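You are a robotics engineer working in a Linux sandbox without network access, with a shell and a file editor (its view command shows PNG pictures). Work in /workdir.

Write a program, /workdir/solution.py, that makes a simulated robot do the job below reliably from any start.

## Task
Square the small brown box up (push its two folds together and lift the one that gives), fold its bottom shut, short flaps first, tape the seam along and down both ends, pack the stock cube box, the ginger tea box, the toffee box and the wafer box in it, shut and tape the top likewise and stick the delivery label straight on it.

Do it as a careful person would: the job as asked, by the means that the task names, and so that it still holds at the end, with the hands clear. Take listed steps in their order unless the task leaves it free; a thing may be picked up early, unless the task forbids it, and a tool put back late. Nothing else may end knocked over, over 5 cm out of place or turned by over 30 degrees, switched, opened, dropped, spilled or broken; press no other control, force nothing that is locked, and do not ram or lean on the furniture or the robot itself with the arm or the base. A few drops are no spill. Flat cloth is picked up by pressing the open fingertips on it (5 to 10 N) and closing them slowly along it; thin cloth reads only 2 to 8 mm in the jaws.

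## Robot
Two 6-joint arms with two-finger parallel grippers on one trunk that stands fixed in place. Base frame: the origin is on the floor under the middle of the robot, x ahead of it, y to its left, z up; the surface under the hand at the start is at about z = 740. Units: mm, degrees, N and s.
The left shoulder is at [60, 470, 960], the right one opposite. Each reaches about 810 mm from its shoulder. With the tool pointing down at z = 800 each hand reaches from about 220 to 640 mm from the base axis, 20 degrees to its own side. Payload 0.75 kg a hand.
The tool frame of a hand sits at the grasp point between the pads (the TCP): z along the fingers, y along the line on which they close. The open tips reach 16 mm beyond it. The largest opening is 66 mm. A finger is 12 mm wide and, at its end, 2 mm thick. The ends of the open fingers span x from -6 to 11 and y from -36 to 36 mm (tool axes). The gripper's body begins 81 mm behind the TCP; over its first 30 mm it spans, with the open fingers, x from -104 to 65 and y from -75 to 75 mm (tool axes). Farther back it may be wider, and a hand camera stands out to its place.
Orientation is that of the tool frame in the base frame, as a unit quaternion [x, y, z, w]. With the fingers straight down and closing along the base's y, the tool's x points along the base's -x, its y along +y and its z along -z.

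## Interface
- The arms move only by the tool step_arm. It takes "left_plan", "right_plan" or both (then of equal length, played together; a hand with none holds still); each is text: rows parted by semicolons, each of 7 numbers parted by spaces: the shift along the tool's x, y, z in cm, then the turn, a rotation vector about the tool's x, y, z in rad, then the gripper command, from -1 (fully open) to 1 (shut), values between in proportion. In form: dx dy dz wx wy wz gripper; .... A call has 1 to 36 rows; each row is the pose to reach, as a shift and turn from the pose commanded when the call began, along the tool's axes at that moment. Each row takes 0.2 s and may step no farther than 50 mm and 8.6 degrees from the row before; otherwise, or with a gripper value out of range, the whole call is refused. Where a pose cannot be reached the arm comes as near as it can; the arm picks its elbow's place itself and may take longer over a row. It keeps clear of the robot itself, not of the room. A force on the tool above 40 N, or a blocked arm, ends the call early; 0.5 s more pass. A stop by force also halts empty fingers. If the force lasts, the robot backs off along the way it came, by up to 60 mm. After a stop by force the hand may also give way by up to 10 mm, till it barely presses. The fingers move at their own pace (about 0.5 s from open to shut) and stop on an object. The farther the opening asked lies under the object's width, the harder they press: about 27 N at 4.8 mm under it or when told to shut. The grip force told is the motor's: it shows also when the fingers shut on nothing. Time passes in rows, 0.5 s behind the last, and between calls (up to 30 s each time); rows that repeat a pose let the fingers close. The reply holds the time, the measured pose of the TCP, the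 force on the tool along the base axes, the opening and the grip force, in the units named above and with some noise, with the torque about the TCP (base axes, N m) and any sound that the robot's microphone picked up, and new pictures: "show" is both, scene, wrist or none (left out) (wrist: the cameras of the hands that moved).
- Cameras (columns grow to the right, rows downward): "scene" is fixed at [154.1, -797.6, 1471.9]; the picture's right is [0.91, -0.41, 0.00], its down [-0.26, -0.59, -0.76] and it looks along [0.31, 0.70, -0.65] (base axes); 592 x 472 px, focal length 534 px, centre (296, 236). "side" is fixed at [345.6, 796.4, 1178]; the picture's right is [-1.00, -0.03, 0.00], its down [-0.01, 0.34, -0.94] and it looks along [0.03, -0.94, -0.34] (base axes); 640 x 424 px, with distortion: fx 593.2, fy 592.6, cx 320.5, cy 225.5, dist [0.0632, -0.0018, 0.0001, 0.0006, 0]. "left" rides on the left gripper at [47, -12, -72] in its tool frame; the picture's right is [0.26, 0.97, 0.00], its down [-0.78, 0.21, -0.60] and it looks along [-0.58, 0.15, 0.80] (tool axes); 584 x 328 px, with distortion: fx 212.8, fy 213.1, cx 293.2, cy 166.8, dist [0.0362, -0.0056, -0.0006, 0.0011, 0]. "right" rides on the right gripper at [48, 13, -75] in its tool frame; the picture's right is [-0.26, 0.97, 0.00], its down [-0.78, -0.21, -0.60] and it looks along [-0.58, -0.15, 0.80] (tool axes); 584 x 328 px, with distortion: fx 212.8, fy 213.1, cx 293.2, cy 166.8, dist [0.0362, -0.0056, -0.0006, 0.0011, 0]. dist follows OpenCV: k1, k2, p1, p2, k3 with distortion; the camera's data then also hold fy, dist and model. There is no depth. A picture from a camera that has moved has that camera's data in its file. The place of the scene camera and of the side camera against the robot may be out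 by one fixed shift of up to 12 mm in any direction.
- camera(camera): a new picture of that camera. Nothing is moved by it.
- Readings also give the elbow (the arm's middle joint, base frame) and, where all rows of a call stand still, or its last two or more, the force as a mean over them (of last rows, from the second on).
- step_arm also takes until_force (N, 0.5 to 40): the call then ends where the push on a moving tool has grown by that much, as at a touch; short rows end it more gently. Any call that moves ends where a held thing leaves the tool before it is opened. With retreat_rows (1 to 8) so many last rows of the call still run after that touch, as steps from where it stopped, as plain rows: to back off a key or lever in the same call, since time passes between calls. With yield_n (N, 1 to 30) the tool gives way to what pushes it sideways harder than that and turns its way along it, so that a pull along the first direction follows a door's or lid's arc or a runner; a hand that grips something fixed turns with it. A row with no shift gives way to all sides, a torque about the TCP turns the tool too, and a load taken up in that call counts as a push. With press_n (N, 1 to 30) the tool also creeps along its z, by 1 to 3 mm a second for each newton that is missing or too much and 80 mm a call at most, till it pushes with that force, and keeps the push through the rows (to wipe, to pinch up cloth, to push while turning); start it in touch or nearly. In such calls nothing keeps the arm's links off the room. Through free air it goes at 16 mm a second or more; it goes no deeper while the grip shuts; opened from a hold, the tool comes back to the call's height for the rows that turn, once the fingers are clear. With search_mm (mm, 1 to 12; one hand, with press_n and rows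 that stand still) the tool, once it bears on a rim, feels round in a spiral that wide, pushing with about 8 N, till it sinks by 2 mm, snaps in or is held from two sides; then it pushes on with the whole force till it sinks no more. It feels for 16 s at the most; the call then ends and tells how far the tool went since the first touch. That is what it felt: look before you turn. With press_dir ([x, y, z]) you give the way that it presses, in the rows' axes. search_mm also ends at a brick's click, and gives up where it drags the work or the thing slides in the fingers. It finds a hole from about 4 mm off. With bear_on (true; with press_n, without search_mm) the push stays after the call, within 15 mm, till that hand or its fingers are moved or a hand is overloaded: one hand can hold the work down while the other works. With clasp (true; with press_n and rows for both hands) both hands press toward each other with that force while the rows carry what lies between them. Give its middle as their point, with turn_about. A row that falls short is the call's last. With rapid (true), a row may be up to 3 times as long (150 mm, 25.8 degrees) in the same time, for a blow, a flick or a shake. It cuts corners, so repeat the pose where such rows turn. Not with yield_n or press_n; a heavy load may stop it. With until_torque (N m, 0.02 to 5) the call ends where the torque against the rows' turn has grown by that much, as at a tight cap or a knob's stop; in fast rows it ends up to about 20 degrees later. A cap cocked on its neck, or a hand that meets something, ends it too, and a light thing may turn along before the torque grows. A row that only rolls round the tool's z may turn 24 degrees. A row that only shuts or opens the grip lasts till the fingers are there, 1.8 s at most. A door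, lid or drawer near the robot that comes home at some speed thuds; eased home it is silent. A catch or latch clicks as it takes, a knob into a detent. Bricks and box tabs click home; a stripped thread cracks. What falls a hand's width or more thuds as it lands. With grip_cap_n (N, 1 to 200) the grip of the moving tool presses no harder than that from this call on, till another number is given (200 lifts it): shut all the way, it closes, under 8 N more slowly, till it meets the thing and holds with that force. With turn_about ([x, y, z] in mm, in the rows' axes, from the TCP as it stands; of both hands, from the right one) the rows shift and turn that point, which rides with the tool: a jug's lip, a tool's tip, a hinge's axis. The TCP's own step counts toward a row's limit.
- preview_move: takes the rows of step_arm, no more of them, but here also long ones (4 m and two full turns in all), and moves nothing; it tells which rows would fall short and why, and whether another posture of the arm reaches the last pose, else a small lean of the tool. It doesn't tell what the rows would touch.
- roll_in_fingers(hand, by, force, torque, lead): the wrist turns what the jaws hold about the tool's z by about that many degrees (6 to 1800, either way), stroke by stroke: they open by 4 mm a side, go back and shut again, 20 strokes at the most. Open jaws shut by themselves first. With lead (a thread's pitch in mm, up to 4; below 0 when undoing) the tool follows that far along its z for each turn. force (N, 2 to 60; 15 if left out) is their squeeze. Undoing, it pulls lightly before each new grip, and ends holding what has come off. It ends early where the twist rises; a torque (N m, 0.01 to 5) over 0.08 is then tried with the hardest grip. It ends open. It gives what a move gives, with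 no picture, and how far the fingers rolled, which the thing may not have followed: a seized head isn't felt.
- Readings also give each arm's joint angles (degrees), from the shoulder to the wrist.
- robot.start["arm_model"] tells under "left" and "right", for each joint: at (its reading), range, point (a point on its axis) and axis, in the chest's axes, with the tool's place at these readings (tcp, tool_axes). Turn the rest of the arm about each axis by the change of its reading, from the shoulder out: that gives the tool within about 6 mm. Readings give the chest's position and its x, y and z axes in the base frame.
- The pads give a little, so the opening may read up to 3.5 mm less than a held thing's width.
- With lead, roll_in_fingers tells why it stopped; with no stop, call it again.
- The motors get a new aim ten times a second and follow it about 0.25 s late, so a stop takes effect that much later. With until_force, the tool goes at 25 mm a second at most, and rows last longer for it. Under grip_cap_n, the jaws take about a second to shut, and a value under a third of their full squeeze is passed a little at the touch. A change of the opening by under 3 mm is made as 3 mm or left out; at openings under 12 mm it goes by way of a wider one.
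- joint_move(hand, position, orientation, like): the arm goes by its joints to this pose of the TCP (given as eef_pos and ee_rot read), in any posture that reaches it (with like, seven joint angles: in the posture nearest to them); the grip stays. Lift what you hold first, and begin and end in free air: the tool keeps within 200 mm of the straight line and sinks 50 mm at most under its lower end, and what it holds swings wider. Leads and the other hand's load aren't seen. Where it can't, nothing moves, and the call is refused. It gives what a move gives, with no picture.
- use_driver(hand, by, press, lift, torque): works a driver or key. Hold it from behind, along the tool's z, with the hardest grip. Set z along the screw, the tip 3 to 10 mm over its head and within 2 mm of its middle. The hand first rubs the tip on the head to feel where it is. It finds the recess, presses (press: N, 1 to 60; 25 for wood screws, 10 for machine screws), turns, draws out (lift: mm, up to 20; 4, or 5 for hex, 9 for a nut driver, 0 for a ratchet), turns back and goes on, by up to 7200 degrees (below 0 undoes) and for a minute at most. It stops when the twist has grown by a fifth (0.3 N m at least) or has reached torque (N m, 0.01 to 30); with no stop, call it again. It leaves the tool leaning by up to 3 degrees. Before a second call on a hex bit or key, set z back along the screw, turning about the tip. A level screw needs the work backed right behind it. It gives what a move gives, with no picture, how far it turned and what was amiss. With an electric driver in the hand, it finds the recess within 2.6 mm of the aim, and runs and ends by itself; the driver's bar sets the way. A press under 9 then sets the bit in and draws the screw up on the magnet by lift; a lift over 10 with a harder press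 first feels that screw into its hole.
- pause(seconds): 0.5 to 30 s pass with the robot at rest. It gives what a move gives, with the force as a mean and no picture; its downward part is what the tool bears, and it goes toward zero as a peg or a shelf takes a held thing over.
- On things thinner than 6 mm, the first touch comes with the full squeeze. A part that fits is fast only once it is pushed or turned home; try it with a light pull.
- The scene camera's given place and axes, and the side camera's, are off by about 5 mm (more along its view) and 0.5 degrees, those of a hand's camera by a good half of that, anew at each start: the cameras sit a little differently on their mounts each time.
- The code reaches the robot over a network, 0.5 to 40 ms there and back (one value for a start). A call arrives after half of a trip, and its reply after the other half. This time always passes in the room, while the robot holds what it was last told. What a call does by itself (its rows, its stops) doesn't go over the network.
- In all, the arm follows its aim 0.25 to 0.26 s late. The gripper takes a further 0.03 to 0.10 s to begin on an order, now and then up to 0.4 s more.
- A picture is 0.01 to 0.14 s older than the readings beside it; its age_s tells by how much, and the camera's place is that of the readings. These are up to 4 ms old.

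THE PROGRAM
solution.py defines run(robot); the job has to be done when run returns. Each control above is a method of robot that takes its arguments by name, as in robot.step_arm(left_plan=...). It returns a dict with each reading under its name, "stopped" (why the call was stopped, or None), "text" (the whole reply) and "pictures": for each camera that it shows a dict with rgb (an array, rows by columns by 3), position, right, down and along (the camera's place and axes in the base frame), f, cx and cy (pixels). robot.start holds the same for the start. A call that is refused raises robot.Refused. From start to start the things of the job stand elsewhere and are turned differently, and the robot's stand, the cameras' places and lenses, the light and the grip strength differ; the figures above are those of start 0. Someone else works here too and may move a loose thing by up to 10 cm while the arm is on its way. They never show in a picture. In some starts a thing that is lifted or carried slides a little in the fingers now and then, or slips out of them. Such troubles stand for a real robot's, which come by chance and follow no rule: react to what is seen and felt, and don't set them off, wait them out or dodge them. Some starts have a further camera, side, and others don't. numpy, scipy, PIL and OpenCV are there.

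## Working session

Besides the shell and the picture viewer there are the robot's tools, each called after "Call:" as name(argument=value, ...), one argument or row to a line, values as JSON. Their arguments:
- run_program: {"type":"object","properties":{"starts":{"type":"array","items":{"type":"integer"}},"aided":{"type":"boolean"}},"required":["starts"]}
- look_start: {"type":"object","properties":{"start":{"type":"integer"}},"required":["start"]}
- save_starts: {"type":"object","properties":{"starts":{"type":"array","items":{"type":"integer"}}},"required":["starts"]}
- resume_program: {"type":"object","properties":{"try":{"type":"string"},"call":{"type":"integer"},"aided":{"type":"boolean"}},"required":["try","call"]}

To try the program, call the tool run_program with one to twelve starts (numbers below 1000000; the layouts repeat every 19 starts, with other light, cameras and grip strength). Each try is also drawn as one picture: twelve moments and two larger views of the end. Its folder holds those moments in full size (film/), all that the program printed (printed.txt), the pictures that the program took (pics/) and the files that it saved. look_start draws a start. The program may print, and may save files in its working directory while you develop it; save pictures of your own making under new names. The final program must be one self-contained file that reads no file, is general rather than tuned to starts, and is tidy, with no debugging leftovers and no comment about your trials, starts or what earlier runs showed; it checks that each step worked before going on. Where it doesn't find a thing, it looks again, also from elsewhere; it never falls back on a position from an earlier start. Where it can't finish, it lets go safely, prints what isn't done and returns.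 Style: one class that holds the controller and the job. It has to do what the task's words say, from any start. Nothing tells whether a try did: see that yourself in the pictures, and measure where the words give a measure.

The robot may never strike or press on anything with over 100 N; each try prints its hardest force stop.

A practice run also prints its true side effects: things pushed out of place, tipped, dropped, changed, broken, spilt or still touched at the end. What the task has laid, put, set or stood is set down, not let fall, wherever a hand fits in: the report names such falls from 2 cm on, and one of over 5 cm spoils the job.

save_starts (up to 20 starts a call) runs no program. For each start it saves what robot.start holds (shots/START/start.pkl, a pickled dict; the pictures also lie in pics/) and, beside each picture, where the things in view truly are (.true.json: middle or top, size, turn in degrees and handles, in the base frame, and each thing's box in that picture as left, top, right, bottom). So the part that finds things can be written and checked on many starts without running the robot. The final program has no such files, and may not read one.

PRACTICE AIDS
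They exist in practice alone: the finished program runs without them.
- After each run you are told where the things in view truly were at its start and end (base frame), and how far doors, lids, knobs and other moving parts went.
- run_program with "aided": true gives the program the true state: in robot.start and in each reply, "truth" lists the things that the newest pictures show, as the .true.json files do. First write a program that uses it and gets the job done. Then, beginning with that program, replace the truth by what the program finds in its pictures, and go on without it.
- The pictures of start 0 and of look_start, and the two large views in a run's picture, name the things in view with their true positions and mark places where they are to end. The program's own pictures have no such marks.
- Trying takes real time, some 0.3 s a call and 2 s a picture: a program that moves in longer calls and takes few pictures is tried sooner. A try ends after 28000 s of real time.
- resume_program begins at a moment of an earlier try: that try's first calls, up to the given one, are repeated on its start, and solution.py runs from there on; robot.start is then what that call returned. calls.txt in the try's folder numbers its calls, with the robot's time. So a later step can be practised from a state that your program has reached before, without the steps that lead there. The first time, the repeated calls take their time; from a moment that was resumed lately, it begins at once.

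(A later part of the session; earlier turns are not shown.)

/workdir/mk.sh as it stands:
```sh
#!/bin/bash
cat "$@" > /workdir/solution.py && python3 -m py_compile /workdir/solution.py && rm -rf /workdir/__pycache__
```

Call:
run_program(
  starts=[7,102,273,268,256],
  aided=true,
)

```text
start 7: the program ran to its end; ended at 1543 s after 583 calls; force stops 0; side effects: none; picture: runs/115_start7/film.png
truly, at the start (base frame, mm): small brown box middle [319.0, -153.0, 742.0], turned -80.0 degrees; stock cube box middle [330.0, 60.0, 755.0], turned -93.0 degrees; small brown box inside top [275.0, -161.0, 818.0], turned -80.0 degrees; ginger tea box middle [304.0, 259.0, 760.0], turned 74.0 degrees; toffee box middle [448.0, 64.0, 756.0], turned -40.0 degrees; wafer box middle [456.0, 219.0, 759.0], turned 21.0 degrees; delivery label middle [598.0, 136.0, 815.0], turned -113.0 degrees; small brown box left wall middle [313.0, -118.0, 748.0], turned to 2.0 degrees (shut 90.0, open 0.0); small brown box left top flap middle [397.0, -103.0, 748.0], turned to 0.0 degrees (shut 90.0, open 0.0); small brown box left bottom flap middle [229.0, -133.0, 748.0], turned to 0.0 degrees (shut 90.0, open 0.0); small brown box front top flap middle [407.0, -137.0, 742.0], turned to 0.0 degrees (shut 90.0, open 0.0); small brown box front bottom flap middle [232.0, -169.0, 742.0], turned to 0.0 degrees (shut 90.0, open 0.0); small brown box back wall middle [346.0, -300.0, 751.0], turned to 178.0 degrees (shut 90.0, open 0.0); small brown box back top flap middle [433.0, -285.0, 751.0], turned to 0.0 degrees (shut 90.0, open 0.0); label feeder middle [622.0, 126.0, 777.0], turned -113.0 degrees; small brown box back bottom flap middle [258.0, -316.0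, 751.0], turned to 0.0 degrees (shut 90.0, open 0.0)
truly, at the end (base frame, mm): small brown box middle [407.0, -54.0, 792.0], turned -35.0 degrees; stock cube box middle [347.0, -52.0, 762.0], turned -34.0 degrees; small brown box inside top [362.0, -117.0, 748.0], turned -35.0 degrees; ginger tea box middle [387.0, -182.0, 767.0], turned 147.0 degrees; toffee box middle [297.0, -120.0, 763.0], turned 145.0 degrees; wafer box middle [431.0, -118.0, 766.0], turned 145.0 degrees; delivery label middle [376.0, -89.0, 845.0], turned -125.0 degrees; small brown box back top flap middle [341.0, -149.0, 843.0], turned to 90.2 degrees (shut 90.0, open 0.0); red tape gun middle [514.0, -472.0, 769.0], turned 20.0 degrees; small brown box back wall middle [319.0, -180.0, 792.0], turned to 90.4 degrees (shut 90.0, open 0.0); small brown box right top flap middle [423.0, -160.0, 839.0], turned to 89.9 degrees (shut 90.0, open 0.0); small brown box right wall middle [454.0, -182.0, 792.0], turned to 89.6 degrees (shut 90.0, open 0.0)
truly, parts that move: small brown box left wall turns from 90 (shut) to 0 (open) degrees: 2 at the start, 2 to 90.7 on the way, 89.6 at the end; small brown box left top flap turns from 90 (shut) to 0 (open) degrees: 0 at the start, 0 to 121.5 on the way, 89.9 at the end; small brown box left bottom flap turns from 90 (shut) to 0 (open) degrees: 0 at the start, 0 to 130.4 on the way, 89.7 at the end; small brown box front top flap turns from 90 (shut) to 0 (open) degrees: 0 at the start, -19.5 to 90.2 on the way, 90.2 at the end; small brown box front bottom flap turns from 90 (shut) to 0 (open) degrees: 0 at the start, -1.5 to 90.3 on the way, 90 at the end; small brown box back wall turns from 90 (shut) to 0 (open) degrees: 178 at the start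, 89.3 to 178 on the way, 90.4 at the end; small brown box back top flap turns from 90 (shut) to 0 (open) degrees: 0 at the start, -24.9 to 90.3 on the way, 90.2 at the end; small brown box back bottom flap turns from 90 (shut) to 0 (open) degrees: 0 at the start, -4.7 to 90.3 on the way, 90 at the end
Could not shut and tape its bottom: a move was stopped in row 18 (right hand): the held thing left the tool; the commanded pose is now the measured one.
The box is packed, taped and labelled.

start 102: the program ran to its end; ended at 1487 s after 561 calls; force stops 1, the hardest at 40 N; side effects: none; picture: runs/115_start102/film.png
truly, at the start (base frame, mm): small brown box middle [319.0, -153.0, 742.0], turned -80.0 degrees; stock cube box middle [330.0, 60.0, 755.0], turned -93.0 degrees; small brown box inside top [275.0, -161.0, 818.0], turned -80.0 degrees; ginger tea box middle [304.0, 259.0, 760.0], turned 74.0 degrees; toffee box middle [448.0, 64.0, 756.0], turned -40.0 degrees; wafer box middle [456.0, 219.0, 759.0], turned 21.0 degrees; delivery label middle [598.0, 136.0, 815.0], turned -113.0 degrees; small brown box left wall middle [313.0, -118.0, 748.0], turned to 2.0 degrees (shut 90.0, open 0.0); small brown box front top flap middle [407.0, -137.0, 742.0], turned to 0.0 degrees (shut 90.0, open 0.0); small brown box back wall middle [346.0, -300.0, 751.0], turned to 178.0 degrees (shut 90.0, open 0.0); small brown box left top flap middle [397.0, -103.0, 748.0], turned to 0.0 degrees (shut 90.0, open 0.0); small brown box back top flap middle [433.0, -285.0, 751.0], turned to 0.0 degrees (shut 90.0, open 0.0); small brown box front bottom flap middle [232.0, -169.0, 742.0], turned to 0.0 degrees (shut 90.0, open 0.0); small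 brown box left bottom flap middle [229.0, -133.0, 748.0], turned to 0.0 degrees (shut 90.0, open 0.0); small brown box back bottom flap middle [258.0, -316.0, 751.0], turned to 0.0 degrees (shut 90.0, open 0.0); red tape gun middle [509.0, -475.0, 769.0], turned 21.0 degrees
truly, at the end (base frame, mm): small brown box middle [402.0, -47.0, 792.0], turned -35.0 degrees; stock cube box middle [338.0, -47.0, 762.0], turned 146.0 degrees; small brown box inside top [358.0, -110.0, 748.0], turned -35.0 degrees; ginger tea box middle [378.0, -172.0, 767.0], turned 148.0 degrees; toffee box middle [295.0, -112.0, 763.0], turned 146.0 degrees; wafer box middle [422.0, -107.0, 766.0], turned 147.0 degrees; delivery label middle [372.0, -82.0, 845.0], turned -124.0 degrees; red tape gun middle [516.0, -471.0, 769.0], turned 20.0 degrees; small brown box back top flap middle [337.0, -142.0, 843.0], turned to 90.2 degrees (shut 90.0, open 0.0); small brown box back wall middle [315.0, -174.0, 792.0], turned to 90.2 degrees (shut 90.0, open 0.0); small brown box right top flap middle [419.0, -152.0, 839.0], turned to 90.0 degrees (shut 90.0, open 0.0); small brown box right wall middle [450.0, -174.0, 792.0], turned to 89.8 degrees (shut 90.0, open 0.0)
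truly, parts that move: small brown box left wall turns from 90 (shut) to 0 (open) degrees: 2 at the start, 2 to 90.3 on the way, 89.8 at the end; small brown box front top flap turns from 90 (shut) to 0 (open) degrees: 0 at the start, -21.5 to 90.3 on the way, 90.3 at the end; small brown box back wall turns from 90 (shut) to 0 (open) degrees: 178 at the start, 89.7 to 178 on the way, 90.2 at the end; small brown box left top flap turns from 90 (shut) to 0 (open) degrees: 0 at the start, 0 to 122 on the way, 90 at the end; small brown box back top flap turns from 90 (shut) to 0 (open) degrees: 0 at the start, -25.6 to 90.3 on the way, 90.2 at the end; small brown box front bottom flap turns from 90 (shut) to 0 (open) degrees: 0 at the start, -1.4 to 90.3 on the way, 90 at the end; small brown box left bottom flap turns from 90 (shut) to 0 (open) degrees: 0 at the start, 0 to 121.5 on the way, 89.7 at the end; small brown box back bottom flap turns from 90 (shut) to 0 (open) degrees: 0 at the start, -10.2 to 90.3 on the way, 90 at the end
Could not shut and tape the top: a move was stopped in row 10 (right hand): the held thing left the tool; the commanded pose is now the measured one.
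The box is packed, taped and labelled.

start 273: the program ran to its end; ended at 1413 s after 537 calls; force stops 2, the hardest at 40 N; side effects: none; picture: runs/115_start273/film.png
truly, at the start (base frame, mm): small brown box middle [319.0, -153.0, 742.0], turned -80.0 degrees; stock cube box middle [330.0, 60.0, 755.0], turned -93.0 degrees; small brown box inside top [275.0, -161.0, 818.0], turned -80.0 degrees; ginger tea box middle [304.0, 259.0, 760.0], turned 74.0 degrees; toffee box middle [448.0, 64.0, 756.0], turned -40.0 degrees; wafer box middle [456.0, 219.0, 759.0], turned 21.0 degrees; delivery label middle [598.0, 136.0, 815.0], turned -113.0 degrees; small brown box left wall middle [313.0, -118.0, 748.0], turned to 2.0 degrees (shut 90.0, open 0.0); small brown box left top flap middle [397.0, -103.0, 748.0], turned to 0.0 degrees (shut 90.0, open 0.0); small brown box left bottom flap middle [229.0, -133.0, 748.0], turned to 0.0 degrees (shut 90.0, open 0.0); small brown box front bottom flap middle [232.0, -169.0, 742.0], turned to 0.0 degrees (shut 90.0, open 0.0); small brown box back wall middle [346.0, -300.0, 751.0], turned to 178.0 degrees (shut 90.0, open 0.0); small brown box front top flap middle [407.0, -137.0, 742.0], turned to 0.0 degrees (shut 90.0, open 0.0); small brown box back bottom flap middle [258.0, -316.0, 751.0], turned to 0.0 degrees (shut 90.0, open 0.0); label feeder middle [622.0, 126.0, 777.0], turned -113.0 degrees; small brown box back top flap middle [433.0, -285.0, 751.0], turned to 0.0 degrees (shut 90.0, open 0.0)
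truly, at the end (base frame, mm): small brown box middle [401.0, -54.0, 792.0], turned -30.0 degrees; stock cube box middle [340.0, -56.0, 762.0], turned -29.0 degrees; small brown box inside top [363.0, -121.0, 748.0], turned -30.0 degrees; ginger tea box middle [392.0, -185.0, 767.0], turned 155.0 degrees; toffee box middle [301.0, -127.0, 763.0], turned 150.0 degrees; wafer box middle [432.0, -111.0, 766.0], turned 153.0 degrees; delivery label middle [380.0, -94.0, 845.0], turned -123.0 degrees; small brown box back top flap middle [344.0, -154.0, 843.0], turned to 90.2 degrees (shut 90.0, open 0.0); red tape gun middle [509.0, -475.0, 769.0], turned 20.0 degrees; small brown box back wall middle [324.0, -187.0, 792.0], turned to 90.3 degrees (shut 90.0, open 0.0); small brown box right top flap middle [427.0, -158.0, 839.0], turned to 90.0 degrees (shut 90.0, open 0.0); small brown box right wall middle [460.0, -177.0, 792.0], turned to 89.7 degrees (shut 90.0, open 0.0); small brown box left top flap middle [299.0, -84.0, 839.0], turned to 90.0 degrees (shut 90.0, open 0.0)
truly, parts that move: small brown box left wall turns from 90 (shut) to 0 (open) degrees: 2 at the start, 2 to 97.5 on the way, 89.7 at the end; small brown box left top flap turns from 90 (shut) to 0 (open) degrees: 0 at the start, 0 to 121 on the way, 90 at the end; small brown box left bottom flap turns from 90 (shut) to 0 (open) degrees: 0 at the start, 0 to 125.7 on the way, 89.7 at the end; small brown box front bottom flap turns from 90 (shut) to 0 (open) degrees: 0 at the start, -2 to 90.3 on the way, 90 at the end; small brown box back wall turns from 90 (shut) to 0 (open) degrees: 178 at the start, 82.5 to 178 on the way, 90.3 at the end; small brown box front top flap turns from 90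 (shut) to 0 (open) degrees: 0 at the start, -19.9 to 90.3 on the way, 90.3 at the end; small brown box back bottom flap turns from 90 (shut) to 0 (open) degrees: 0 at the start, -9.1 to 90.3 on the way, 90 at the end; small brown box back top flap turns from 90 (shut) to 0 (open) degrees: 0 at the start, -25.4 to 90.3 on the way, 90.2 at the end
Could not shut and tape the top: a move was stopped in row 7 (right hand): the held thing left the tool; the commanded pose is now the measured one.
The box is packed, taped and labelled.

start 268: the program ran to its end; ended at 1559 s after 609 calls; force stops 0; side effects: none; picture: runs/115_start268/film.png
truly, at the start (base frame, mm): stock cube box middle [398.0, -23.0, 755.0], turned -160.0 degrees; small brown box inside top [344.0, -186.0, 818.0], turned -112.0 degrees; ginger tea box middle [384.0, 144.0, 760.0], turned -175.0 degrees; toffee box middle [347.0, 271.0, 756.0], turned 96.0 degrees; wafer box middle [610.0, -57.0, 759.0], turned -71.0 degrees; delivery label middle [572.0, 94.0, 815.0], turned -84.0 degrees; small brown box left wall middle [399.0, -170.0, 748.0], turned to 2.0 degrees (shut 90.0, open 0.0); small brown box left bottom flap middle [320.0, -138.0, 748.0], turned to 0.0 degrees (shut 90.0, open 0.0); small brown box front bottom flap middle [303.0, -169.0, 742.0], turned to 0.0 degrees (shut 90.0, open 0.0); small brown box left top flap middle [478.0, -201.0, 748.0], turned to 0.0 degrees (shut 90.0, open 0.0); small brown box front top flap middle [468.0, -235.0, 742.0], turned to 0.0 degrees (shut 90.0, open 0.0); small brown box back wall middle [330.0, -341.0, 751.0], turned to 178.0 degrees (shut 90.0, open 0.0); small brown box back bottom flap middle [247.0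, -308.0, 751.0], turned to 0.0 degrees (shut 90.0, open 0.0); small brown box back top flap middle [412.0, -374.0, 751.0], turned to 0.0 degrees (shut 90.0, open 0.0); small brown box right bottom flap middle [238.0, -342.0, 744.0], turned to -0.0 degrees (shut 90.0, open 0.0)
truly, at the end (base frame, mm): small brown box middle [391.0, -50.0, 792.0], turned -34.0 degrees; stock cube box middle [327.0, -51.0, 762.0], turned 147.0 degrees; small brown box inside top [349.0, -114.0, 748.0], turned -34.0 degrees; ginger tea box middle [371.0, -180.0, 767.0], turned -33.0 degrees; toffee box middle [285.0, -123.0, 763.0], turned -34.0 degrees; delivery label middle [368.0, -88.0, 845.0], turned -123.0 degrees; red tape gun middle [408.0, -599.0, 769.0], turned 2.0 degrees; small brown box back top flap middle [328.0, -147.0, 843.0], turned to 90.2 degrees (shut 90.0, open 0.0); small brown box back wall middle [307.0, -179.0, 792.0], turned to 90.4 degrees (shut 90.0, open 0.0); small brown box right wall middle [442.0, -177.0, 792.0], turned to 89.6 degrees (shut 90.0, open 0.0); small brown box front top flap middle [370.0, -82.0, 843.0], turned to 90.3 degrees (shut 90.0, open 0.0)
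truly, parts that move: small brown box left wall turns from 90 (shut) to 0 (open) degrees: 2 at the start, 2 to 93.4 on the way, 89.6 at the end; small brown box left bottom flap turns from 90 (shut) to 0 (open) degrees: 0 at the start, 0 to 119 on the way, 89.7 at the end; small brown box front bottom flap turns from 90 (shut) to 0 (open) degrees: 0 at the start, -1.1 to 90.3 on the way, 90 at the end; small brown box left top flap turns from 90 (shut) to 0 (open) degrees: 0 at the start, 0 to 119.8 on the way, 90 at the end; small brown box front top flap turns from 90 (shut) to 0 (open) degrees: 0 at the start, -19.2 to 90.3 on the way, 90.3 at the end; small brown box back wall turns from 90 (shut) to 0 (open) degrees: 178 at the start, 86.6 to 178 on the way, 90.4 at the end; small brown box back bottom flap turns from 90 (shut) to 0 (open) degrees: 0 at the start, -9.8 to 90.3 on the way, 90 at the end; small brown box back top flap turns from 90 (shut) to 0 (open) degrees: 0 at the start, -24.7 to 90.3 on the way, 90.2 at the end
Could not square the box: the fingers missed the stock cube box.
Could not shut and tape its bottom: the long flap has jammed on a short one.
The box is packed, taped and labelled.

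start 256: the program ran to its end; ended at 1398 s after 512 calls; force stops 0; side effects: none; picture: runs/115_start256/film.png
truly, at the start (base frame, mm): small brown box middle [405.0, -105.0, 742.0], turned -84.0 degrees; stock cube box middle [408.0, 68.0, 755.0], turned 171.0 degrees; small brown box inside top [360.0, -110.0, 818.0], turned -84.0 degrees; ginger tea box middle [328.0, 271.0, 760.0], turned 85.0 degrees; toffee box middle [442.0, 170.0, 756.0], turned 96.0 degrees; wafer box middle [589.0, 260.0, 759.0], turned -172.0 degrees; delivery label middle [610.0, 132.0, 815.0], turned -111.0 degrees; small brown box back wall middle [420.0, -254.0, 751.0], turned to 178.0 degrees (shut 90.0, open 0.0); small brown box front bottom flap middle [316.0, -114.0, 742.0], turned to 0.0 degrees (shut 90.0, open 0.0); small brown box left wall middle [401.0, -70.0, 748.0], turned to 2.0 degrees (shut 90.0, open 0.0); small brown box back bottom flap middle [332.0, -264.0, 751.0], turned to 0.0 degrees (shut 90.0, open 0.0); small brown box left bottom flap middle [316.0, -79.0, 748.0], turned to 0.0 degrees (shut 90.0, open 0.0); small brown box right wall middle [424.0, -289.0, 744.0], turned to 2.0 degrees (shut 90.0, open 0.0); small brown box right bottom flap middle [339.0, -298.0, 744.0], turned to -0.0 degrees (shut 90.0, open 0.0); small brown box front top flap middle [493.0, -96.0, 742.0], turned to 0.0 degrees (shut 90.0, open 0.0); small brown box left top flap middle [485.0, -61.0, 748.0], turned to 0.0 degrees (shut 90.0, open 0.0)
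truly, at the end (base frame, mm): small brown box middle [410.0, -48.0, 792.0], turned -37.0 degrees; stock cube box middle [349.0, -44.0, 762.0], turned -38.0 degrees; small brown box inside top [364.0, -110.0, 748.0], turned -37.0 degrees; ginger tea box middle [434.0, -104.0, 767.0], turned 146.0 degrees; toffee box middle [298.0, -109.0, 763.0], turned -37.0 degrees; wafer box middle [388.0, -176.0, 766.0], turned 143.0 degrees; delivery label middle [383.0, -87.0, 845.0], turned -127.0 degrees; small brown box back top flap middle [341.0, -141.0, 843.0], turned to 90.2 degrees (shut 90.0, open 0.0); small brown box back wall middle [318.0, -171.0, 792.0], turned to 90.2 degrees (shut 90.0, open 0.0); small brown box right top flap middle [423.0, -154.0, 839.0], turned to 90.0 degrees (shut 90.0, open 0.0); small brown box right wall middle [453.0, -177.0, 792.0], turned to 89.8 degrees (shut 90.0, open 0.0); red tape gun middle [577.0, -403.0, 769.0], turned 16.0 degrees
truly, parts that move: small brown box back wall turns from 90 (shut) to 0 (open) degrees: 178 at the start, 88.7 to 178 on the way, 90.2 at the end; small brown box front bottom flap turns from 90 (shut) to 0 (open) degrees: 0 at the start, -1.2 to 90.3 on the way, 90 at the end; small brown box left wall turns from 90 (shut) to 0 (open) degrees: 2 at the start, 2 to 91.3 on the way, 89.8 at the end; small brown box back bottom flap turns from 90 (shut) to 0 (open) degrees: 0 at the start, -9.1 to 90.3 on the way, 90 at the end; small brown box left bottom flap turns from 90 (shut) to 0 (open) degrees: 0 at the start, 0 to 128.2 on the way, 89.7 at the end; small brown box right wall turns from 90 (shut) to 0 (open) degrees: 2 at the start, 2 to 91.3 on the way, 89.8 at the end; small brown box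 right bottom flap turns from 90 (shut) to 0 (open) degrees: -0 at the start, -0 to 122.9 on the way, 89.7 at the end; small brown box front top flap turns from 90 (shut) to 0 (open) degrees: 0 at the start, -18.6 to 90.3 on the way, 90.3 at the end
Could not shut and tape its bottom: a move was stopped in row 5 (right hand): the held thing left the tool; the commanded pose is now the measured one.
The box is packed, taped and labelled.
```

```bash
cd /workdir && cp bak/final110.py solution.py; python3 tools/nearend.py '115*'; python3 tools/alongy.py '115*'; python3 tools/tapesheet.py 115; for s in 7 102 273 256 268; do echo == $s; grep -B3 -A1 "TROUBLE\|force" runs/115_start$s/log.txt | cut -c1-230 | head -24; done
```

```text
115_102 159 bot 1  42/50(0.0)r 9/18(0.0)r C-2s | TTT
115_102 496 TOP 1  41/50(0.5)r 15/25(0.5)r C0rs | TTT
115_256 152 bot 1  12/43(1.6)r 2/37(1.9) C-4s |  !a move was stopped in ro
115_256 441 TOP 1  11/46(2.3)r 6/46(2.3) C-2s | TTT
115_268 277 bot 1  37/49(0.7)r 13/25(0.7)r C-2r C1s | TTT
115_268 546 TOP 1  39/48(0.9)r 12/22(0.9)r C-1rs | TTT
115_273 173 bot 1  40/50(0.0)r 9/21(0.0)r C-5 C-1s | TTT
115_273 453 TOP 1  41/49(0.0)r 7/18(0.0)r C-1rss |  !a move was stopped in ro
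115_7 236 bot 1  20/53(2.0)r 12/50(2.3) C-1rs | TTT
115_7 517 TOP 1  21/47(1.6)r 9/36(2.0)r C0rss | TTT
115_102 166 bot land [53, -12, 66] end [-97, -11, 66] fk [-96, 6, 67] box [4, -7, 0] t 90 phi 96 [-13, -8, -3, -6] rrrr|||r|r| TTT
115_102 503 TOP land [55, -10, 65] end [-94, -8, 66] fk [-93, 8, 67] box [3, -8, 0] t 90 phi 96 [-9, -8, -4, -2] rrrr|||r|r| TTT
115_256 159 bot land [40, -8, 66] end [-102, -16, 65] fk [-101, -1, 61] box [-6, -12, 0] t 90 phi 98 [-10, -11, -10, -13] rrrr|||r|| TTT
115_256 454 TOP land [47, -9, 65] end [-109, -26, 65] fk [-95, 8, 65] box [-9, -10, 0] t 90 phi 98 [-26, -21, -5, -7] rrrr|||r|| TTT
115_268 284 bot land [46, 0, 65] end [-101, -12, 65] fk [-94, 6, 60] box [-1, -5, -1] t 89 phi 96 [-11, -8, -2, -4] rrrrr|||r|r| TTT
115_268 553 TOP land [49, -3, 65] end [-105, -11, 65] fk [-97, 7, 61] box [-2, -4, 0] t 90 phi 97 [-13, -10, -9, -10] rrrr|||r|r| TTT
115_273 180 bot land [50, -15, 66] end [-99, -11, 66] fk [-92, 7, 68] box [2, -10, 0] t 90 phi 97 [-15, -10, -6, -4] rrrr|||r|r| TTT
115_273 460 TOP land [52, -12, 66] end [-98, -13, 66] fk [-92, 8, 68] box [1, -10, 0] t 90 phi 97 [-16, -14, -4, -4] rrrr|||r|r| TTT
115_7 243 bot land [51, -12, 66] end [-99, -14, 66] fk [-95, 7, 65] box [2, -4, 0] t 90 phi 96 [-14, -8, -8, -11] rrrr|||r|| TTT
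115_7 524 TOP land [53, -7, 66] end [-99, -15, 66] fk [-95, 8, 66] box [2, -6, 0] t 91 phi 97 [-15, -11, -2, 1] rrrr|||r|r| TTT
0 5 [ -9.4 -12.8 -99.6] [5.2 1.9 1.7]
1 5 [  -8.2  -14.6 -101. ] [3.1 6.2 5.3]
== 7
> 162 stopped in row 18 (right hand): the held thing left the tool; the commanded pose is now the measured one
163 seal/tape/take_gun/reach/travel/anchor:1116 t=439 | L [329 -103 934] e[6 -8 39] F[3 -4 20] w66.0 |
164 seal/tape/take_gun/reach/travel/anchor:1116 t=440 | R [488 -342 1181] e[-0 1 0] F[0 1 -2] w0.0 |
TROUBLE 164 shut and tape its bottom RuntimeError('a move was stopped in row 18 (right hand): the held thing left the tool; the commanded pose is now the measured one') ['seal:2296', 'tape:2227', 'take_gun:2176', 'reach:1139', 'tr
MARK T165 call 165 t=440
== 102
81 square/move:1811 t=202 | R [359 -343 835] e[3 -12 -1] F[2 -13 2] w65.9 | lw 29
82 square/move:1812 t=205 | R [352 -291 893] e[4 -9 4] F[1 -9 6] w65.9 | lw 60
83 square/move:1813 t=207 | L [305 -34 756] e[-4 37 -23] F[-1 1 -1] w0.0 | R [354 -284 909] e[10 -19 4] F[0 -1 2] w65.9 | lw 70 | small [328 -157 748] y-79 t2
> 83 stopped in row 9 (left hand): the force on the tool passed its limit at 40 N (the readings are from after the stop); the commanded pose is now the measured one
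84 square/move/anchor:1096 t=208 | L [305 -34 756] e[0 0 -0] F[0 1 -2] w0.0 |
--
> 437 stopped in row 10 (right hand): the held thing left the tool; the commanded pose is now the measured one
438 seal/tape/take_gun/move/anchor:1096 t=1162 | L [351 -91 861] e[8 -10 40] F[2 -1 19] w65.8 |
439 seal/tape/take_gun/move/anchor:1096 t=1162 | R [427 -562 888] e[-0 0 1] F[1 -0 -1] w0.0 |
TROUBLE 439 shut and tape the top RuntimeError('a move was stopped in row 10 (right hand): the held thing left the tool; the commanded pose is now the measured one') ['seal:2296', 'tape:2227', 'take_gun:2175', 'move:1096', 'play:1
MARK T440 call 440 t=1162
== 273
57 square/move:1811 t=165 | R [359 -344 835] e[3 -11 -1] F[0 -14 1] w65.9 | lw 29
58 square/move:1812 t=167 | R [352 -292 894] e[4 -8 4] F[-3 -11 8] w65.9 | lw 60 | small [322 -143 746] y-79 t2
59 square/move:1813 t=169 | L [308 -35 755] e[-3 38 -23] F[-0 1 -1] w0.0 | R [354 -287 907] e[9 -21 2] F[0 -2 2] w65.9 | lw 69 | small [329 -158 748] y-79 t2
> 59 stopped in row 7 (left hand): the force on the tool passed its limit at 40 N (the readings are from after the stop); the commanded pose is now the measured one
60 square/move/anchor:1096 t=170 | L [307 -34 755] e[-0 0 -0] F[0 1 -2] w0.0 |
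--
73 stand_up/jaws:1833 t=200 | R [251 -249 901] e[2 -3 5] F[-2 -5 16] w3.5 g33 | bbf -9 lw 73 | small [337 -203 742] y-81 t0
74 stand_up/move:1836 t=208 | R [304 -188 1024] e[0 -1 0] F[-2 -3 -3] w2.3 | bbf -1 lw 98 | small [365 -66 908] y173 t82
75 stand_up/move:1836 t=211 | R [315 -178 990] e[3 4 28] F[-0 -2 2] w2.3 | bbf -5 btf -2 lw 83 | small [427 -72 900] y153 t88
> 75 stopped in row 10 (right hand): the force on the tool passed its limit at 40 N (the readings are from after the stop); the commanded pose is now the measured one
76 stand_up/move/anchor:1096 t=212 | L [299 450 1091] e[-1 0 1] F[2 -1 1] w0.0 |
--
> 473 stopped in row 7 (right hand): the held thing left the tool; the commanded pose is now the measured one
474 seal/tape/put_back/put/move/anchor:1096 t=1282 | L [438 21 942] e[-1 0 2] F[1 -1 -1] w65.9 |
475 seal/tape/put_back/put/move/anchor:1096 t=1282 | R [392 -553 828] e[-0 0 1] F[-1 1 -1] w0.0 |
TROUBLE 475 shut and tape the top RuntimeError('a move was stopped in row 7 (right hand): the held thing left the tool; the commanded pose is now the measured one') ['seal:2296', 'tape:2253', 'put_back:1526', 'put:1508', 'move:109
MARK T476 call 476 t=1282
== 256
> 171 stopped in row 5 (right hand): the held thing left the tool; the commanded pose is now the measured one
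172 seal/tape/put_back/put/move/anchor:1096 t=525 | L [437 13 1013] e[-0 1 -0] F[6 -5 0] w66.1 |
173 seal/tape/put_back/put/move/anchor:1096 t=526 | R [483 -496 835] e[0 0 -1] F[1 0 -2] w0.0 |
TROUBLE 173 shut and tape its bottom RuntimeError('a move was stopped in row 5 (right hand): the held thing left the tool; the commanded pose is now the measured one') ['seal:2296', 'tape:2253', 'put_back:1526', 'put:1508', 'move:
MARK T174 call 174 t=526
== 268
93 square/lay_out/make_room/cleared/<genexpr>/shift_goods/lift_goods/take/jaws:1494 t=221 | L [491 -60 777] e[2 -3 5] F[-3 4 4] w28.3 g5 | | stock [510 -73 755] y-146 t0
94 square/lay_out/make_room/cleared/<genexpr>/shift_goods/lift_goods/take/jaws:1498 t=222 | L [491 -60 776] e[1 -2 4] F[2 -2 1] w65.9 g0 |
95 square/lay_out/make_room/cleared/<genexpr>/shift_goods/lift_goods/take/move:1499 t=224 | L [458 -33 871] e[1 -0 1] F[5 -6 -1] w65.9 |
TROUBLE 95 square the box RuntimeError('the fingers missed the stock cube box') ['square:1800', 'lay_out:1793', 'make_room:1783', 'cleared:1773', '<genexpr>:1773', 'shift_goods:1623', 'lift_goods:1557', 'take:1501']
MARK T96 call 96 t=224
--
228 seal/shut/fold_in/move:2052 t=514 | L [346 -116 990] e[6 3 30] F[-1 6 14] w65.9 | btf 9 fbf 30 ftf -4 | small [378 -73 866] y145 t90
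229 seal/shut/fold_in/move:2054 t=517 | L [360 -92 1052] e[0 1 2] F[-4 3 -2] w65.9 | btf 2 fbf 12 rbf 67 | small [372 -82 866] y144 t90
230 seal/shut/fold_in/move:2055 t=520 | L [333 96 1081] e[4 -2 1] F[4 -3 0] w65.9 |
TROUBLE 230 shut and tape its bottom RuntimeError('the long flap has jammed on a short one') ['seal:2295', 'shut:2065', 'fold_in:2058']
MARK T231 call 231 t=520
```

View /workdir/view/tape_115_0.png

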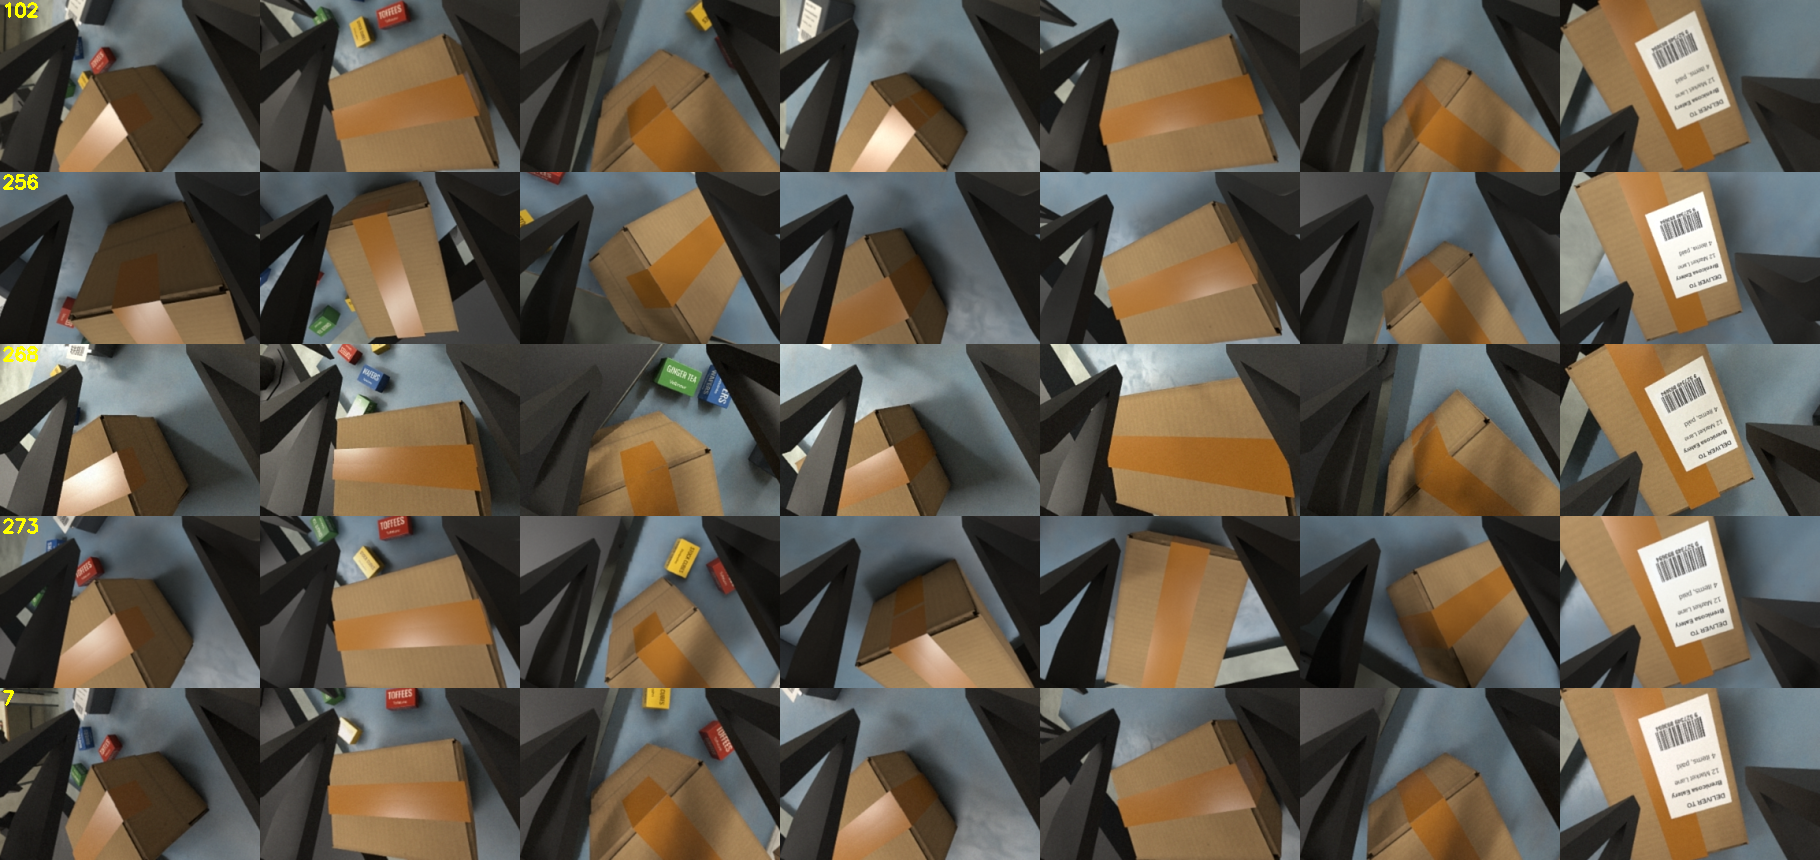

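```bash
cd /workdir && for f in runs/{09,10,11}*/log.txt; do grep -H -B1 "held thing left the tool; the commanded pose is now the measured one$" $f | grep -v "^--" | paste - - | grep "seal/tape" | sed -e 's/runs.//; s/.log.txt-/ /' -e 's/ e\[[^]]*\] F\[[^]]*\]//' -e 's/runs.*stopped in//' -e 's/(right hand.*//' | cut -c1-200; done; ls -d runs/{09,10,11}*/log.txt | wc -l; ./lg 115_start273 464 476 | cut -c1-200; ./lg 115_start268 60 96 | cut -c1-170
```

```text
091_start118 141 seal/tape/put_back/put/reach/travel:1064 t=439 | R [405 -585 890] w0.0 | | red t [506 -510 769] y-24 t0	 row 19 
095_start222 238 seal/tape/take_gun/move:2084 t=684 | R [367 -718 825] w0.0 | | red t [450 -653 769] y-40 t0	 row 35 
107_start260 494 seal/tape/put_back/put/reach/travel:1099 t=1378 | R [348 -735 888] w0.0 | | red t [488 -742 768] y-2 t174	 row 6 
107_start264 463 seal/tape/take_gun/move:2113 t=1177 | R [479 -582 829] w0.0 |	 row 31 
115_start102 437 seal/tape/take_gun/move:2175 t=1161 | R [427 -562 888] w0.0 | | red t [464 -430 769] y-4 t0	 row 10 
115_start256 171 seal/tape/put_back/put/move:1508 t=525 | R [483 -497 835] w0.0 | | red t [517 -373 769] y-23 t0	 row 5 
115_start273 473 seal/tape/put_back/put/move:1508 t=1281 | R [392 -554 828] w0.0 | | red t [477 -471 769] y0 t0	 row 7 
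93
464 roll_on/roll:2185 R [126 55 908] e[-12 2 2] F[-8 8 -6] w21.8 small [402 -56 792] y-30 t90 stock [340 -58 762] y-29 t0 ginge [393 -187 767] y155 t0 toffe [302 -129 763] y150 t0 wafer [433 -113 766]
> 464 heard: rip
465 roll_on/roll:2185 R [137 57 893] e[-9 2 3] F[-6 -2 -1] w21.8 phi 20 t78 roller [-121 -4 7] fk [-121 6 18] box [8 -10 0]
> 465 heard: rip
466 seal/tape/cut/<genexpr>/roll:2185 R [196 -15 963] e[-6 1 3] F[-4 5 -5] w21.8 phi 59 t94 roller [-125 -3 -1] fk [-121 3 6] box [8 -10 0]
> 466 heard: snap, rip, snap
467 tape/roll:2185 R [170 1 1003] e[2 -2 -3] F[0 -1 -7] w21.8 phi 59 t93 roller [-155 -4 39] fk [-150 1 46] box [8 -10 0]
468 seal/tape:2251 L [439 20 941] e[1 0 2] F[6 -4 0]
469 reach/travel:1139 R [493 -367 1154] e[1 1 -2] F[5 1 -3] w21.8 red t [481 -373 1109] y93 t89
470 reach/travel:1139 R [528 -411 1033] e[0 0 0] F[-4 2 -4] w21.8 red t [494 -397 1045] y124 t76
471 reach/travel:1139 R [446 -566 885] e[0 -1 -3] F[3 -3 -7] w21.8 red t [479 -579 895] y-2 t82
472 reach/travel:1139 R [393 -561 885] e[-1 0 -2] F[3 -2 -7] w21.8 red t [429 -562 888] y10 t78
473 put_back/put:1508 R [392 -554 828] e[19 -67 62] F[-1 1 1] red t [477 -471 769] y0 t0
> 473 stopped in row 7 (right hand): the held thing left the tool
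474 put/anchor:1096 L [438 21 942] e[-1 0 2] F[1 -1 -1]
475 put/anchor:1096 R [392 -553 828] e[0 0 1] F[-1 1 -1]
TROUBLE 475 shut and tape the top RuntimeError('a move was stopped in row 7 (right hand): the held thing left the tool
MARK T476 call 476
60 square/lay_out/make_room/cleared/<genexpr>/shift_goods/put:1508 L [266 78 823] e[-1 -3 5] F[0 -1 1] w51.2 ginge [259 74 807] y15 t2
61 square/lay_out/make_room/cleared/<genexpr>/shift_goods/put/settle:1509 L [266 79 817] e[-1 -2 -1] F[1 -2 2] w51.2 ginge [258 76 801] y16 t2
62 square/lay_out/make_room/cleared/<genexpr>/shift_goods/put:1510 L [264 80 776] e[-3 -1 0] F[0 0 4] w51.4 ginge [257 77 760] y16 t0
63 square/lay_out/make_room/cleared/<genexpr>/shift_goods/put/jaws:1512 L [265 79 775] e[-3 -1 -1] F[1 0 2] g0
64 square/lay_out/make_room/cleared/<genexpr>/shift_goods/put:1513 L [265 80 884] e[-2 0 -2] F[-1 0 -3]
fit 66 square/lay_out/make_room/cleared/<genexpr>/shift_goods/lift_goods/take/see/fit:1357 [398.8 -20.3 20.7 0. ] hits [57] of [57] doubt 0.4
SAW stock cube box [399 -20 21 0] error [1 3 1]
68 square/lay_out/make_room/cleared/<genexpr>/shift_goods/lift_goods/take:1490 L [380 -20 813] e[1 0 5] F[0 1 0] stock [454 -34 755] y-159 t0
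69 square/lay_out/make_room/cleared/<genexpr>/shift_goods/lift_goods/take/settle:1491 L [382 -19 810] e[4 1 2] F[2 -2 1] stock [486 -41 755] y-159 t0
fit 70 square/lay_out/make_room/cleared/<genexpr>/shift_goods/lift_goods/take/unmoved:1492 [395.7 -21.4 19.5 0. ] hits [1] of [81] doubt 3.8
71 square/lay_out/make_room/cleared/<genexpr>/shift_goods/lift_goods/take:1499 L [368 -18 874] e[-1 -1 -2] F[-1 2 -3]
fit 73 square/lay_out/make_room/cleared/<genexpr>/shift_goods/lift_goods/take/see/fit:1357 [490.6 -41.7 23.5 0. ] hits [18] of [25] doubt 1.6
SAW stock cube box [491 -42 24 0] error [5 -1 3]
fit 75 square/lay_out/make_room/cleared/<genexpr>/shift_goods/lift_goods/take/see/fit:1357 [488.4 -37.1 21.6 0. ] hits [44] of [57] doubt 0.5
SAW stock cube box [488 -37 22 0] error [2 4 1]
77 square/lay_out/make_room/cleared/<genexpr>/shift_goods/lift_goods/take:1490 L [462 -25 812] e[0 -2 4] F[-5 6 0]
78 square/lay_out/make_room/cleared/<genexpr>/shift_goods/lift_goods/take/settle:1491 L [467 -27 813] e[4 -4 5] F[-2 3 0]
fit 79 square/lay_out/make_room/cleared/<genexpr>/shift_goods/lift_goods/take/unmoved:1492 [488.3 -37. 21.5 0. ] hits [57] of [76] doubt 0.3
80 square/lay_out/make_room/cleared/<genexpr>/shift_goods/lift_goods/take:1493 L [478 -39 774] e[0 -2 2] F[-5 7 1]
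81 square/lay_out/make_room/cleared/<genexpr>/shift_goods/lift_goods/take/jaws:1494 L [481 -40 778] e[3 -3 6] F[-3 3 3] w21.6 g4 stock [498 -58 755] y-153 t0
82 square/lay_out/make_room/cleared/<genexpr>/shift_goods/lift_goods/take/jaws:1498 L [480 -40 777] e[2 -3 5] F[2 -2 0] w65.5 g0
83 square/lay_out/make_room/cleared/<genexpr>/shift_goods/lift_goods/take:1499 L [448 -11 872] e[-1 -2 2] F[4 -5 -1] w65.5
fit 85 square/lay_out/make_room/cleared/<genexpr>/shift_goods/lift_goods/take/see/fit:1357 [500.3 -54.9 27.8 0. ] hits [55] of [55] doubt 0.5
SAW stock cube box [500 -55 28 0] error [2 4 1]
fit 87 square/lay_out/make_room/cleared/<genexpr>/shift_goods/lift_goods/take/see/fit:1357 [500.2 -55.9 28. 0. ] hits [52] of [56] doubt 0.5
SAW stock cube box [500 -56 28 0] error [2 3 1]
89 square/lay_out/make_room/cleared/<genexpr>/shift_goods/lift_goods/take:1490 L [474 -45 813] e[1 -1 5] F[-5 7 2] w65.5
90 square/lay_out/make_room/cleared/<genexpr>/shift_goods/lift_goods/take/settle:1491 L [476 -46 813] e[3 -2 5] F[-5 7 2] w65.5
fit 91 square/lay_out/make_room/cleared/<genexpr>/shift_goods/lift_goods/take/unmoved:1492 [500.8 -54.9 27.7 0. ] hits [59] of [76] doubt 0.3
92 square/lay_out/make_room/cleared/<genexpr>/shift_goods/lift_goods/take:1493 L [489 -59 773] e[-1 -2 2] F[-6 7 2] w65.5
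93 square/lay_out/make_room/cleared/<genexpr>/shift_goods/lift_goods/take/jaws:1494 L [491 -60 777] e[2 -3 5] F[-3 4 4] w28.3 g5 stock [510 -73 755] y-146 t0
94 square/lay_out/make_room/cleared/<genexpr>/shift_goods/lift_goods/take/jaws:1498 L [491 -60 776] e[1 -2 4] F[2 -2 1] g0
95 square/lay_out/make_room/cleared/<genexpr>/shift_goods/lift_goods/take:1499 L [458 -33 871] e[1 0 1] F[5 -6 -1]
TROUBLE 95 square the box RuntimeError('the fingers missed the stock cube box') ['square:1800', 'lay_out:1793', 'make_room:1783', 'cleared:1773', '<genexpr>:1773', 'shift
MARK T96 call 96
```

```bash
cd /workdir && grep -H "^TROUBLE.*held thing left" runs/{08,09,10,11}*/log.txt | grep "tape" | sed -e 's/runs.//; s/.log.txt:TROUBLE//' -e "s/RuntimeError.*in row/row/" -e 's/(right hand.*one.)//' | cut -c1-170; grep -n "def goods_grip" -A22 src/b_ways.py; grep -n "GRIPS" -A2 src/b_*.py; sed -n 100,162p src/f_carry.py; ./lg 115_start268 96 112 | cut -c1-170
```

```text
081_start60 138 shut and tape its bottom row 11  ['seal:1973', 'tape:1916', 'put_back:1339', 'put:1320', 'reach:1010', 'travel:988', 'play:927']
081_start65 459 shut and tape the top row 6  ['seal:1973', 'tape:1937', 'put_back:1339', 'put:1323', 'move:970', 'play:927']
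081_start68 195 shut and tape its bottom row 5  ['seal:1973', 'tape:1937', 'put_back:1339', 'put:1320', 'reach:1010', 'travel:988', 'play:927']
091_start118 143 shut and tape its bottom row 19  ['seal:2102', 'tape:2045', 'put_back:1412', 'put:1393', 'reach:1064', 'travel:1042', 'play:974']
091_start118 651 shut and tape the top row 20  ['seal:2102', 'tape:2066', 'put_back:1412', 'put:1393', 'reach:1064', 'travel:1042', 'play:974']
095_start222 240 shut and tape its bottom row 35  ['seal:2185', 'tape:2122', 'take_gun:2084', 'move:1054', 'play:1002']
102_start249 499 shut and tape the top row 23  ['seal:2212', 'tape:2172', 'put_back:1455', 'put:1436', 'reach:1098', 'travel:1075', 'play:1004']
102_start253 583 shut and tape the top row 31  ['seal:2212', 'tape:2172', 'put_back:1455', 'put:1436', 'reach:1098', 'travel:1075', 'play:1004']
107_start258 453 shut and tape the top row 21  ['seal:2224', 'tape:2184', 'put_back:1467', 'put:1448', 'reach:1099', 'travel:1076', 'play:1005']
107_start260 496 shut and tape the top row 6  ['seal:2224', 'tape:2184', 'put_back:1467', 'put:1448', 'reach:1099', 'travel:1076', 'play:1005']
107_start264 465 shut and tape the top row 31  ['seal:2224', 'tape:2160', 'take_gun:2113', 'move:1057', 'play:1005']
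111_start267 156 shut and tape its bottom row 5  ['seal:2248', 'tape:2208', 'put_back:1490', 'put:1471', 'reach:1110', 'travel:1087', 'play:1016']
112_start275 540 shut and tape the top row 36  ['seal:2259', 'tape:2219', 'put_back:1500', 'put:1479', 'reach:1118', 'travel:1095', 'play:1024']
113_start27 167 shut and tape its bottom row 11  ['seal:2271', 'tape:2207', 'take_gun:2161', 'reach:1125', 'travel:1102', 'play:1030']
114_start248 417 shut and tape the top row 27  ['seal:2291', 'tape:2227', 'take_gun:2176', 'reach:1139', 'travel:1116', 'play:1044']
114_start256 488 shut and tape the top row 7  ['seal:2291', 'tape:2251', 'put_back:1526', 'put:1505', 'reach:1139', 'travel:1119', 'travel:1116', 'play:1044']
115_start102 439 shut and tape the top row 10  ['seal:2296', 'tape:2227', 'take_gun:2175', 'move:1096', 'play:1044']
115_start256 173 shut and tape its bottom row 5  ['seal:2296', 'tape:2253', 'put_back:1526', 'put:1508', 'move:1096', 'play:1044']
115_start273 475 shut and tape the top row 7  ['seal:2296', 'tape:2253', 'put_back:1526', 'put:1508', 'move:1096', 'play:1044']
115_start7 164 shut and tape its bottom row 18  ['seal:2296', 'tape:2227', 'take_gun:2176', 'reach:1139', 'travel:1116', 'play:1044']
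8:def goods_grip(half, pitch, roll, side):
9-    """A grip across one of the goods, in its frame. If it is rolled, the lower fingertip nudges it first."""
10-    R = rot(EX, roll) @ axes(lean(side * EX, pitch), x=side * EX)
11-    return tip([-side * np.clip(pitch, -9, 9), 8 * sin(roll), max(half[2] - 18, 33 * abs(sin(roll)) + 2 - half[2])], R)
12-
13-
14-def goods_picking(solid, *grip):
15-    T = solid[0] @ goods_grip(solid[1], *grip)
16-    above = shifted(back(T, 80), 30 * UP)
17-    return [above, back(T, 42), T, T, shifted(T, 25 * UP), above]
18-
19-
20-def gun_grip(slant):
21-    return tip([slant / 2 - 42.5, -18, -18], axes(lean(EX, slant), y=-EY))
22-
23-
24-def gun_drawing(x, place, along, slant, turn):
25-    grip = shifted(gun_grip(slant), -along * EX) @ pose(R=rot(UP, turn))
26-    return [*descent(gun_pose(x) @ grip), gun_pose(place) @ grip]
27-
28-
29-def gun_hanging(x, place, along, slant, turn, around):
30-    """Held lightly by its handle's end, the gun swings down in the jaws. So it is turned, and laid down nose first."""

    def free_spots(self, name):
        """The spots on the left of the table where one of the goods would lie clear of everything."""
        spots = [np.r_[x, y, turn, self.known[name][3]] for y in np.arange(-40, self.table[1] - 50, 40)
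                 for x in np.arange(max(self.table[0] + 38, 265), 510, 45) for turn in range(-165, 180, 45)]
        return [x for x in spots if gap(goods_solids(name, x)[0], self.obstacles((name,))) > 25]

    def draw_goods(self, name, free=lambda x: True):
        """Draws one of the goods nearer, best to a free spot, if it can only be gripped askew, or else not at all."""
        def script(x, *grip):
            return goods_picking(self.solids[name][0], *grip)[:3] + goods_picking(goods_solids(name, x)[0], *grip)[2:3]

        def liftable(x):
            return max(self.grip_for(hand, name, goods_solids(name, x)[0], LEVEL_GRIPS)[1] for hand in SIDE)

        def merits(x):
            for share in (1, .5):
                yield 3 * gap(goods_solids(name, start + share * (x - start))[0], self.obstacles((name,))) - 45 * share
            if gripped:
                yield self.rate(hand, script(x, *grips[hand][0]), (name, 'table'), OPEN)[0] + 15
            yield liftable(x) - 12 * (not free(x))
        start, (solid,) = self.known[name], self.solids[name]
        if liftable(start) >= 0:
            return
        grips = {hand: self.grip_for(hand, name, solid, SHIFTING_GRIPS) for hand in SIDE}
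        hand = max(SIDE, key=lambda h: grips[h][1])
        gripped = grips[hand][1] > -12
        across, turns = (range(-40, 81, 40), range(-75, 76, 25)) if gripped else (range(-40, 161, 40), [0])
        places = [start + [*shift, 0] for shift in itertools.product(range(-120, 41, 40), across, turns)]
        (place,), _ = self.best([(math.dist(x[:2], (430, 60)) / 20 + abs(x[2] - start[2]) / 15, x) for x in places],
                                lambda x: least(merits(x)))
        if gripped:
            options = [(cost, place, *grip) for cost, *grip in SHIFTING_GRIPS]
            self.draw(hand, name, script, options, 2 * solid[1][1], OPEN, 6)
        else:
            top = np.r_[self.see('right', name)[:2], TABLE + 2 * solid[1][2] + 4]
            self.drag(name, top, np.r_[place[:2] - top[:2], 0], range(-180, 180, 30), 6, (20, 32, 44, -20, -32, -44))
            self.note(name, place)
            self.see('right', name)

    def shift_goods(self, name, spots):
        """Sets one of the goods on one of some spots, best where the right hand can take it; tells whether it could."""
        def spot_for(hand, grip):
            def merit(x):
                way = descent(goods_solids(name, x)[0][0] @ grip)
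                found = self.rate(hand, way, (name, 'table'), OPEN, load=GOODS_LOAD)[0]
                return found if found < WORST else found + np.clip(self.handy(name, x) - 20, -12, 0)
            return self.best([(abs(x[1]) / 100 + max(self.table[0] + 75 - x[0], 0) / 8, x) for x in spots], merit)
        self.draw_goods(name)
        solid, = self.solids[name]
        grips = {hand: self.grip_for(hand, name, solid, SHIFTING_GRIPS) for hand in SIDE}
        merits = {hand: merit - abs(roll) / 1.5 + 4 * SIDE[hand] for hand, ((pitch, roll, side), merit) in grips.items()
                  if merit > WORST and spot_for(hand, goods_grip(solid[1], pitch, 0, side))[1] > -12}
        if not merits:
            return False
        hand = max(merits, key=merits.get)
        grip = self.lift_goods(hand, name, SHIFTING_GRIPS)
        (spot,), _ = spot_for(hand, grip)
        self.put(hand, descent(goods_solids(name, spot)[0][0] @ grip), OPEN)
        self.note(name, spot)
        return True

    def choose_both(self, script, options, openings, ignore=()):
fit 100 see/fit:1357 [513.6 -70.2 34.6 0. ] hits [29] of [29] doubt 1.3
SAW stock cube box [514 -70 35 0] error [4 3 1]
fit 102 see/fit:1357 [ 358.4 -274.1 -111.6] hits [142] of [165] doubt 0.3
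SAW flat [358 -274 -112] error [1 -3 0]
fit 104 see/fit:1357 [611. -55.4 108.9 0. ] hits [48] of [65] doubt 0.5
SAW wafer box [611 -55 109 0] error [1 2 0]
106 draw/take:1490 R [600 -95 805] e[-2 0 -1] F[-5 -3 1]
107 take/settle:1491 R [603 -93 806] e[0 2 0] F[-6 -4 2]
fit 108 take/unmoved:1492 [609. -54.3 109.3 0. ] hits [44] of [77] doubt 0.3
109 draw/take:1493 R [615 -73 772] e[1 0 0] F[-7 -3 1] wafer [612 -55 759] y-70 t0
110 take/jaws:1494 R [615 -72 772] e[1 2 0] F[-2 -1 2] w60.7 g5
111 draw_goods/draw:1536 R [606 -108 773] e[-1 3 1] F[6 4 -1] w60.7 wafer [612 -92 759] y-94 t1
```

```bash
cd /workdir && ./mk.sh src/*.py && cp solution.py bak/final116.py && rm -rf bak/src116 && cp -r src bak/src116 && python3 -c "import ast;ast.parse(open('solution.py').read())" && wc solution.py && grep -n "truth\|open(\|pickle" solution.py
```

```text
  2457  16721 130661 solution.py
```

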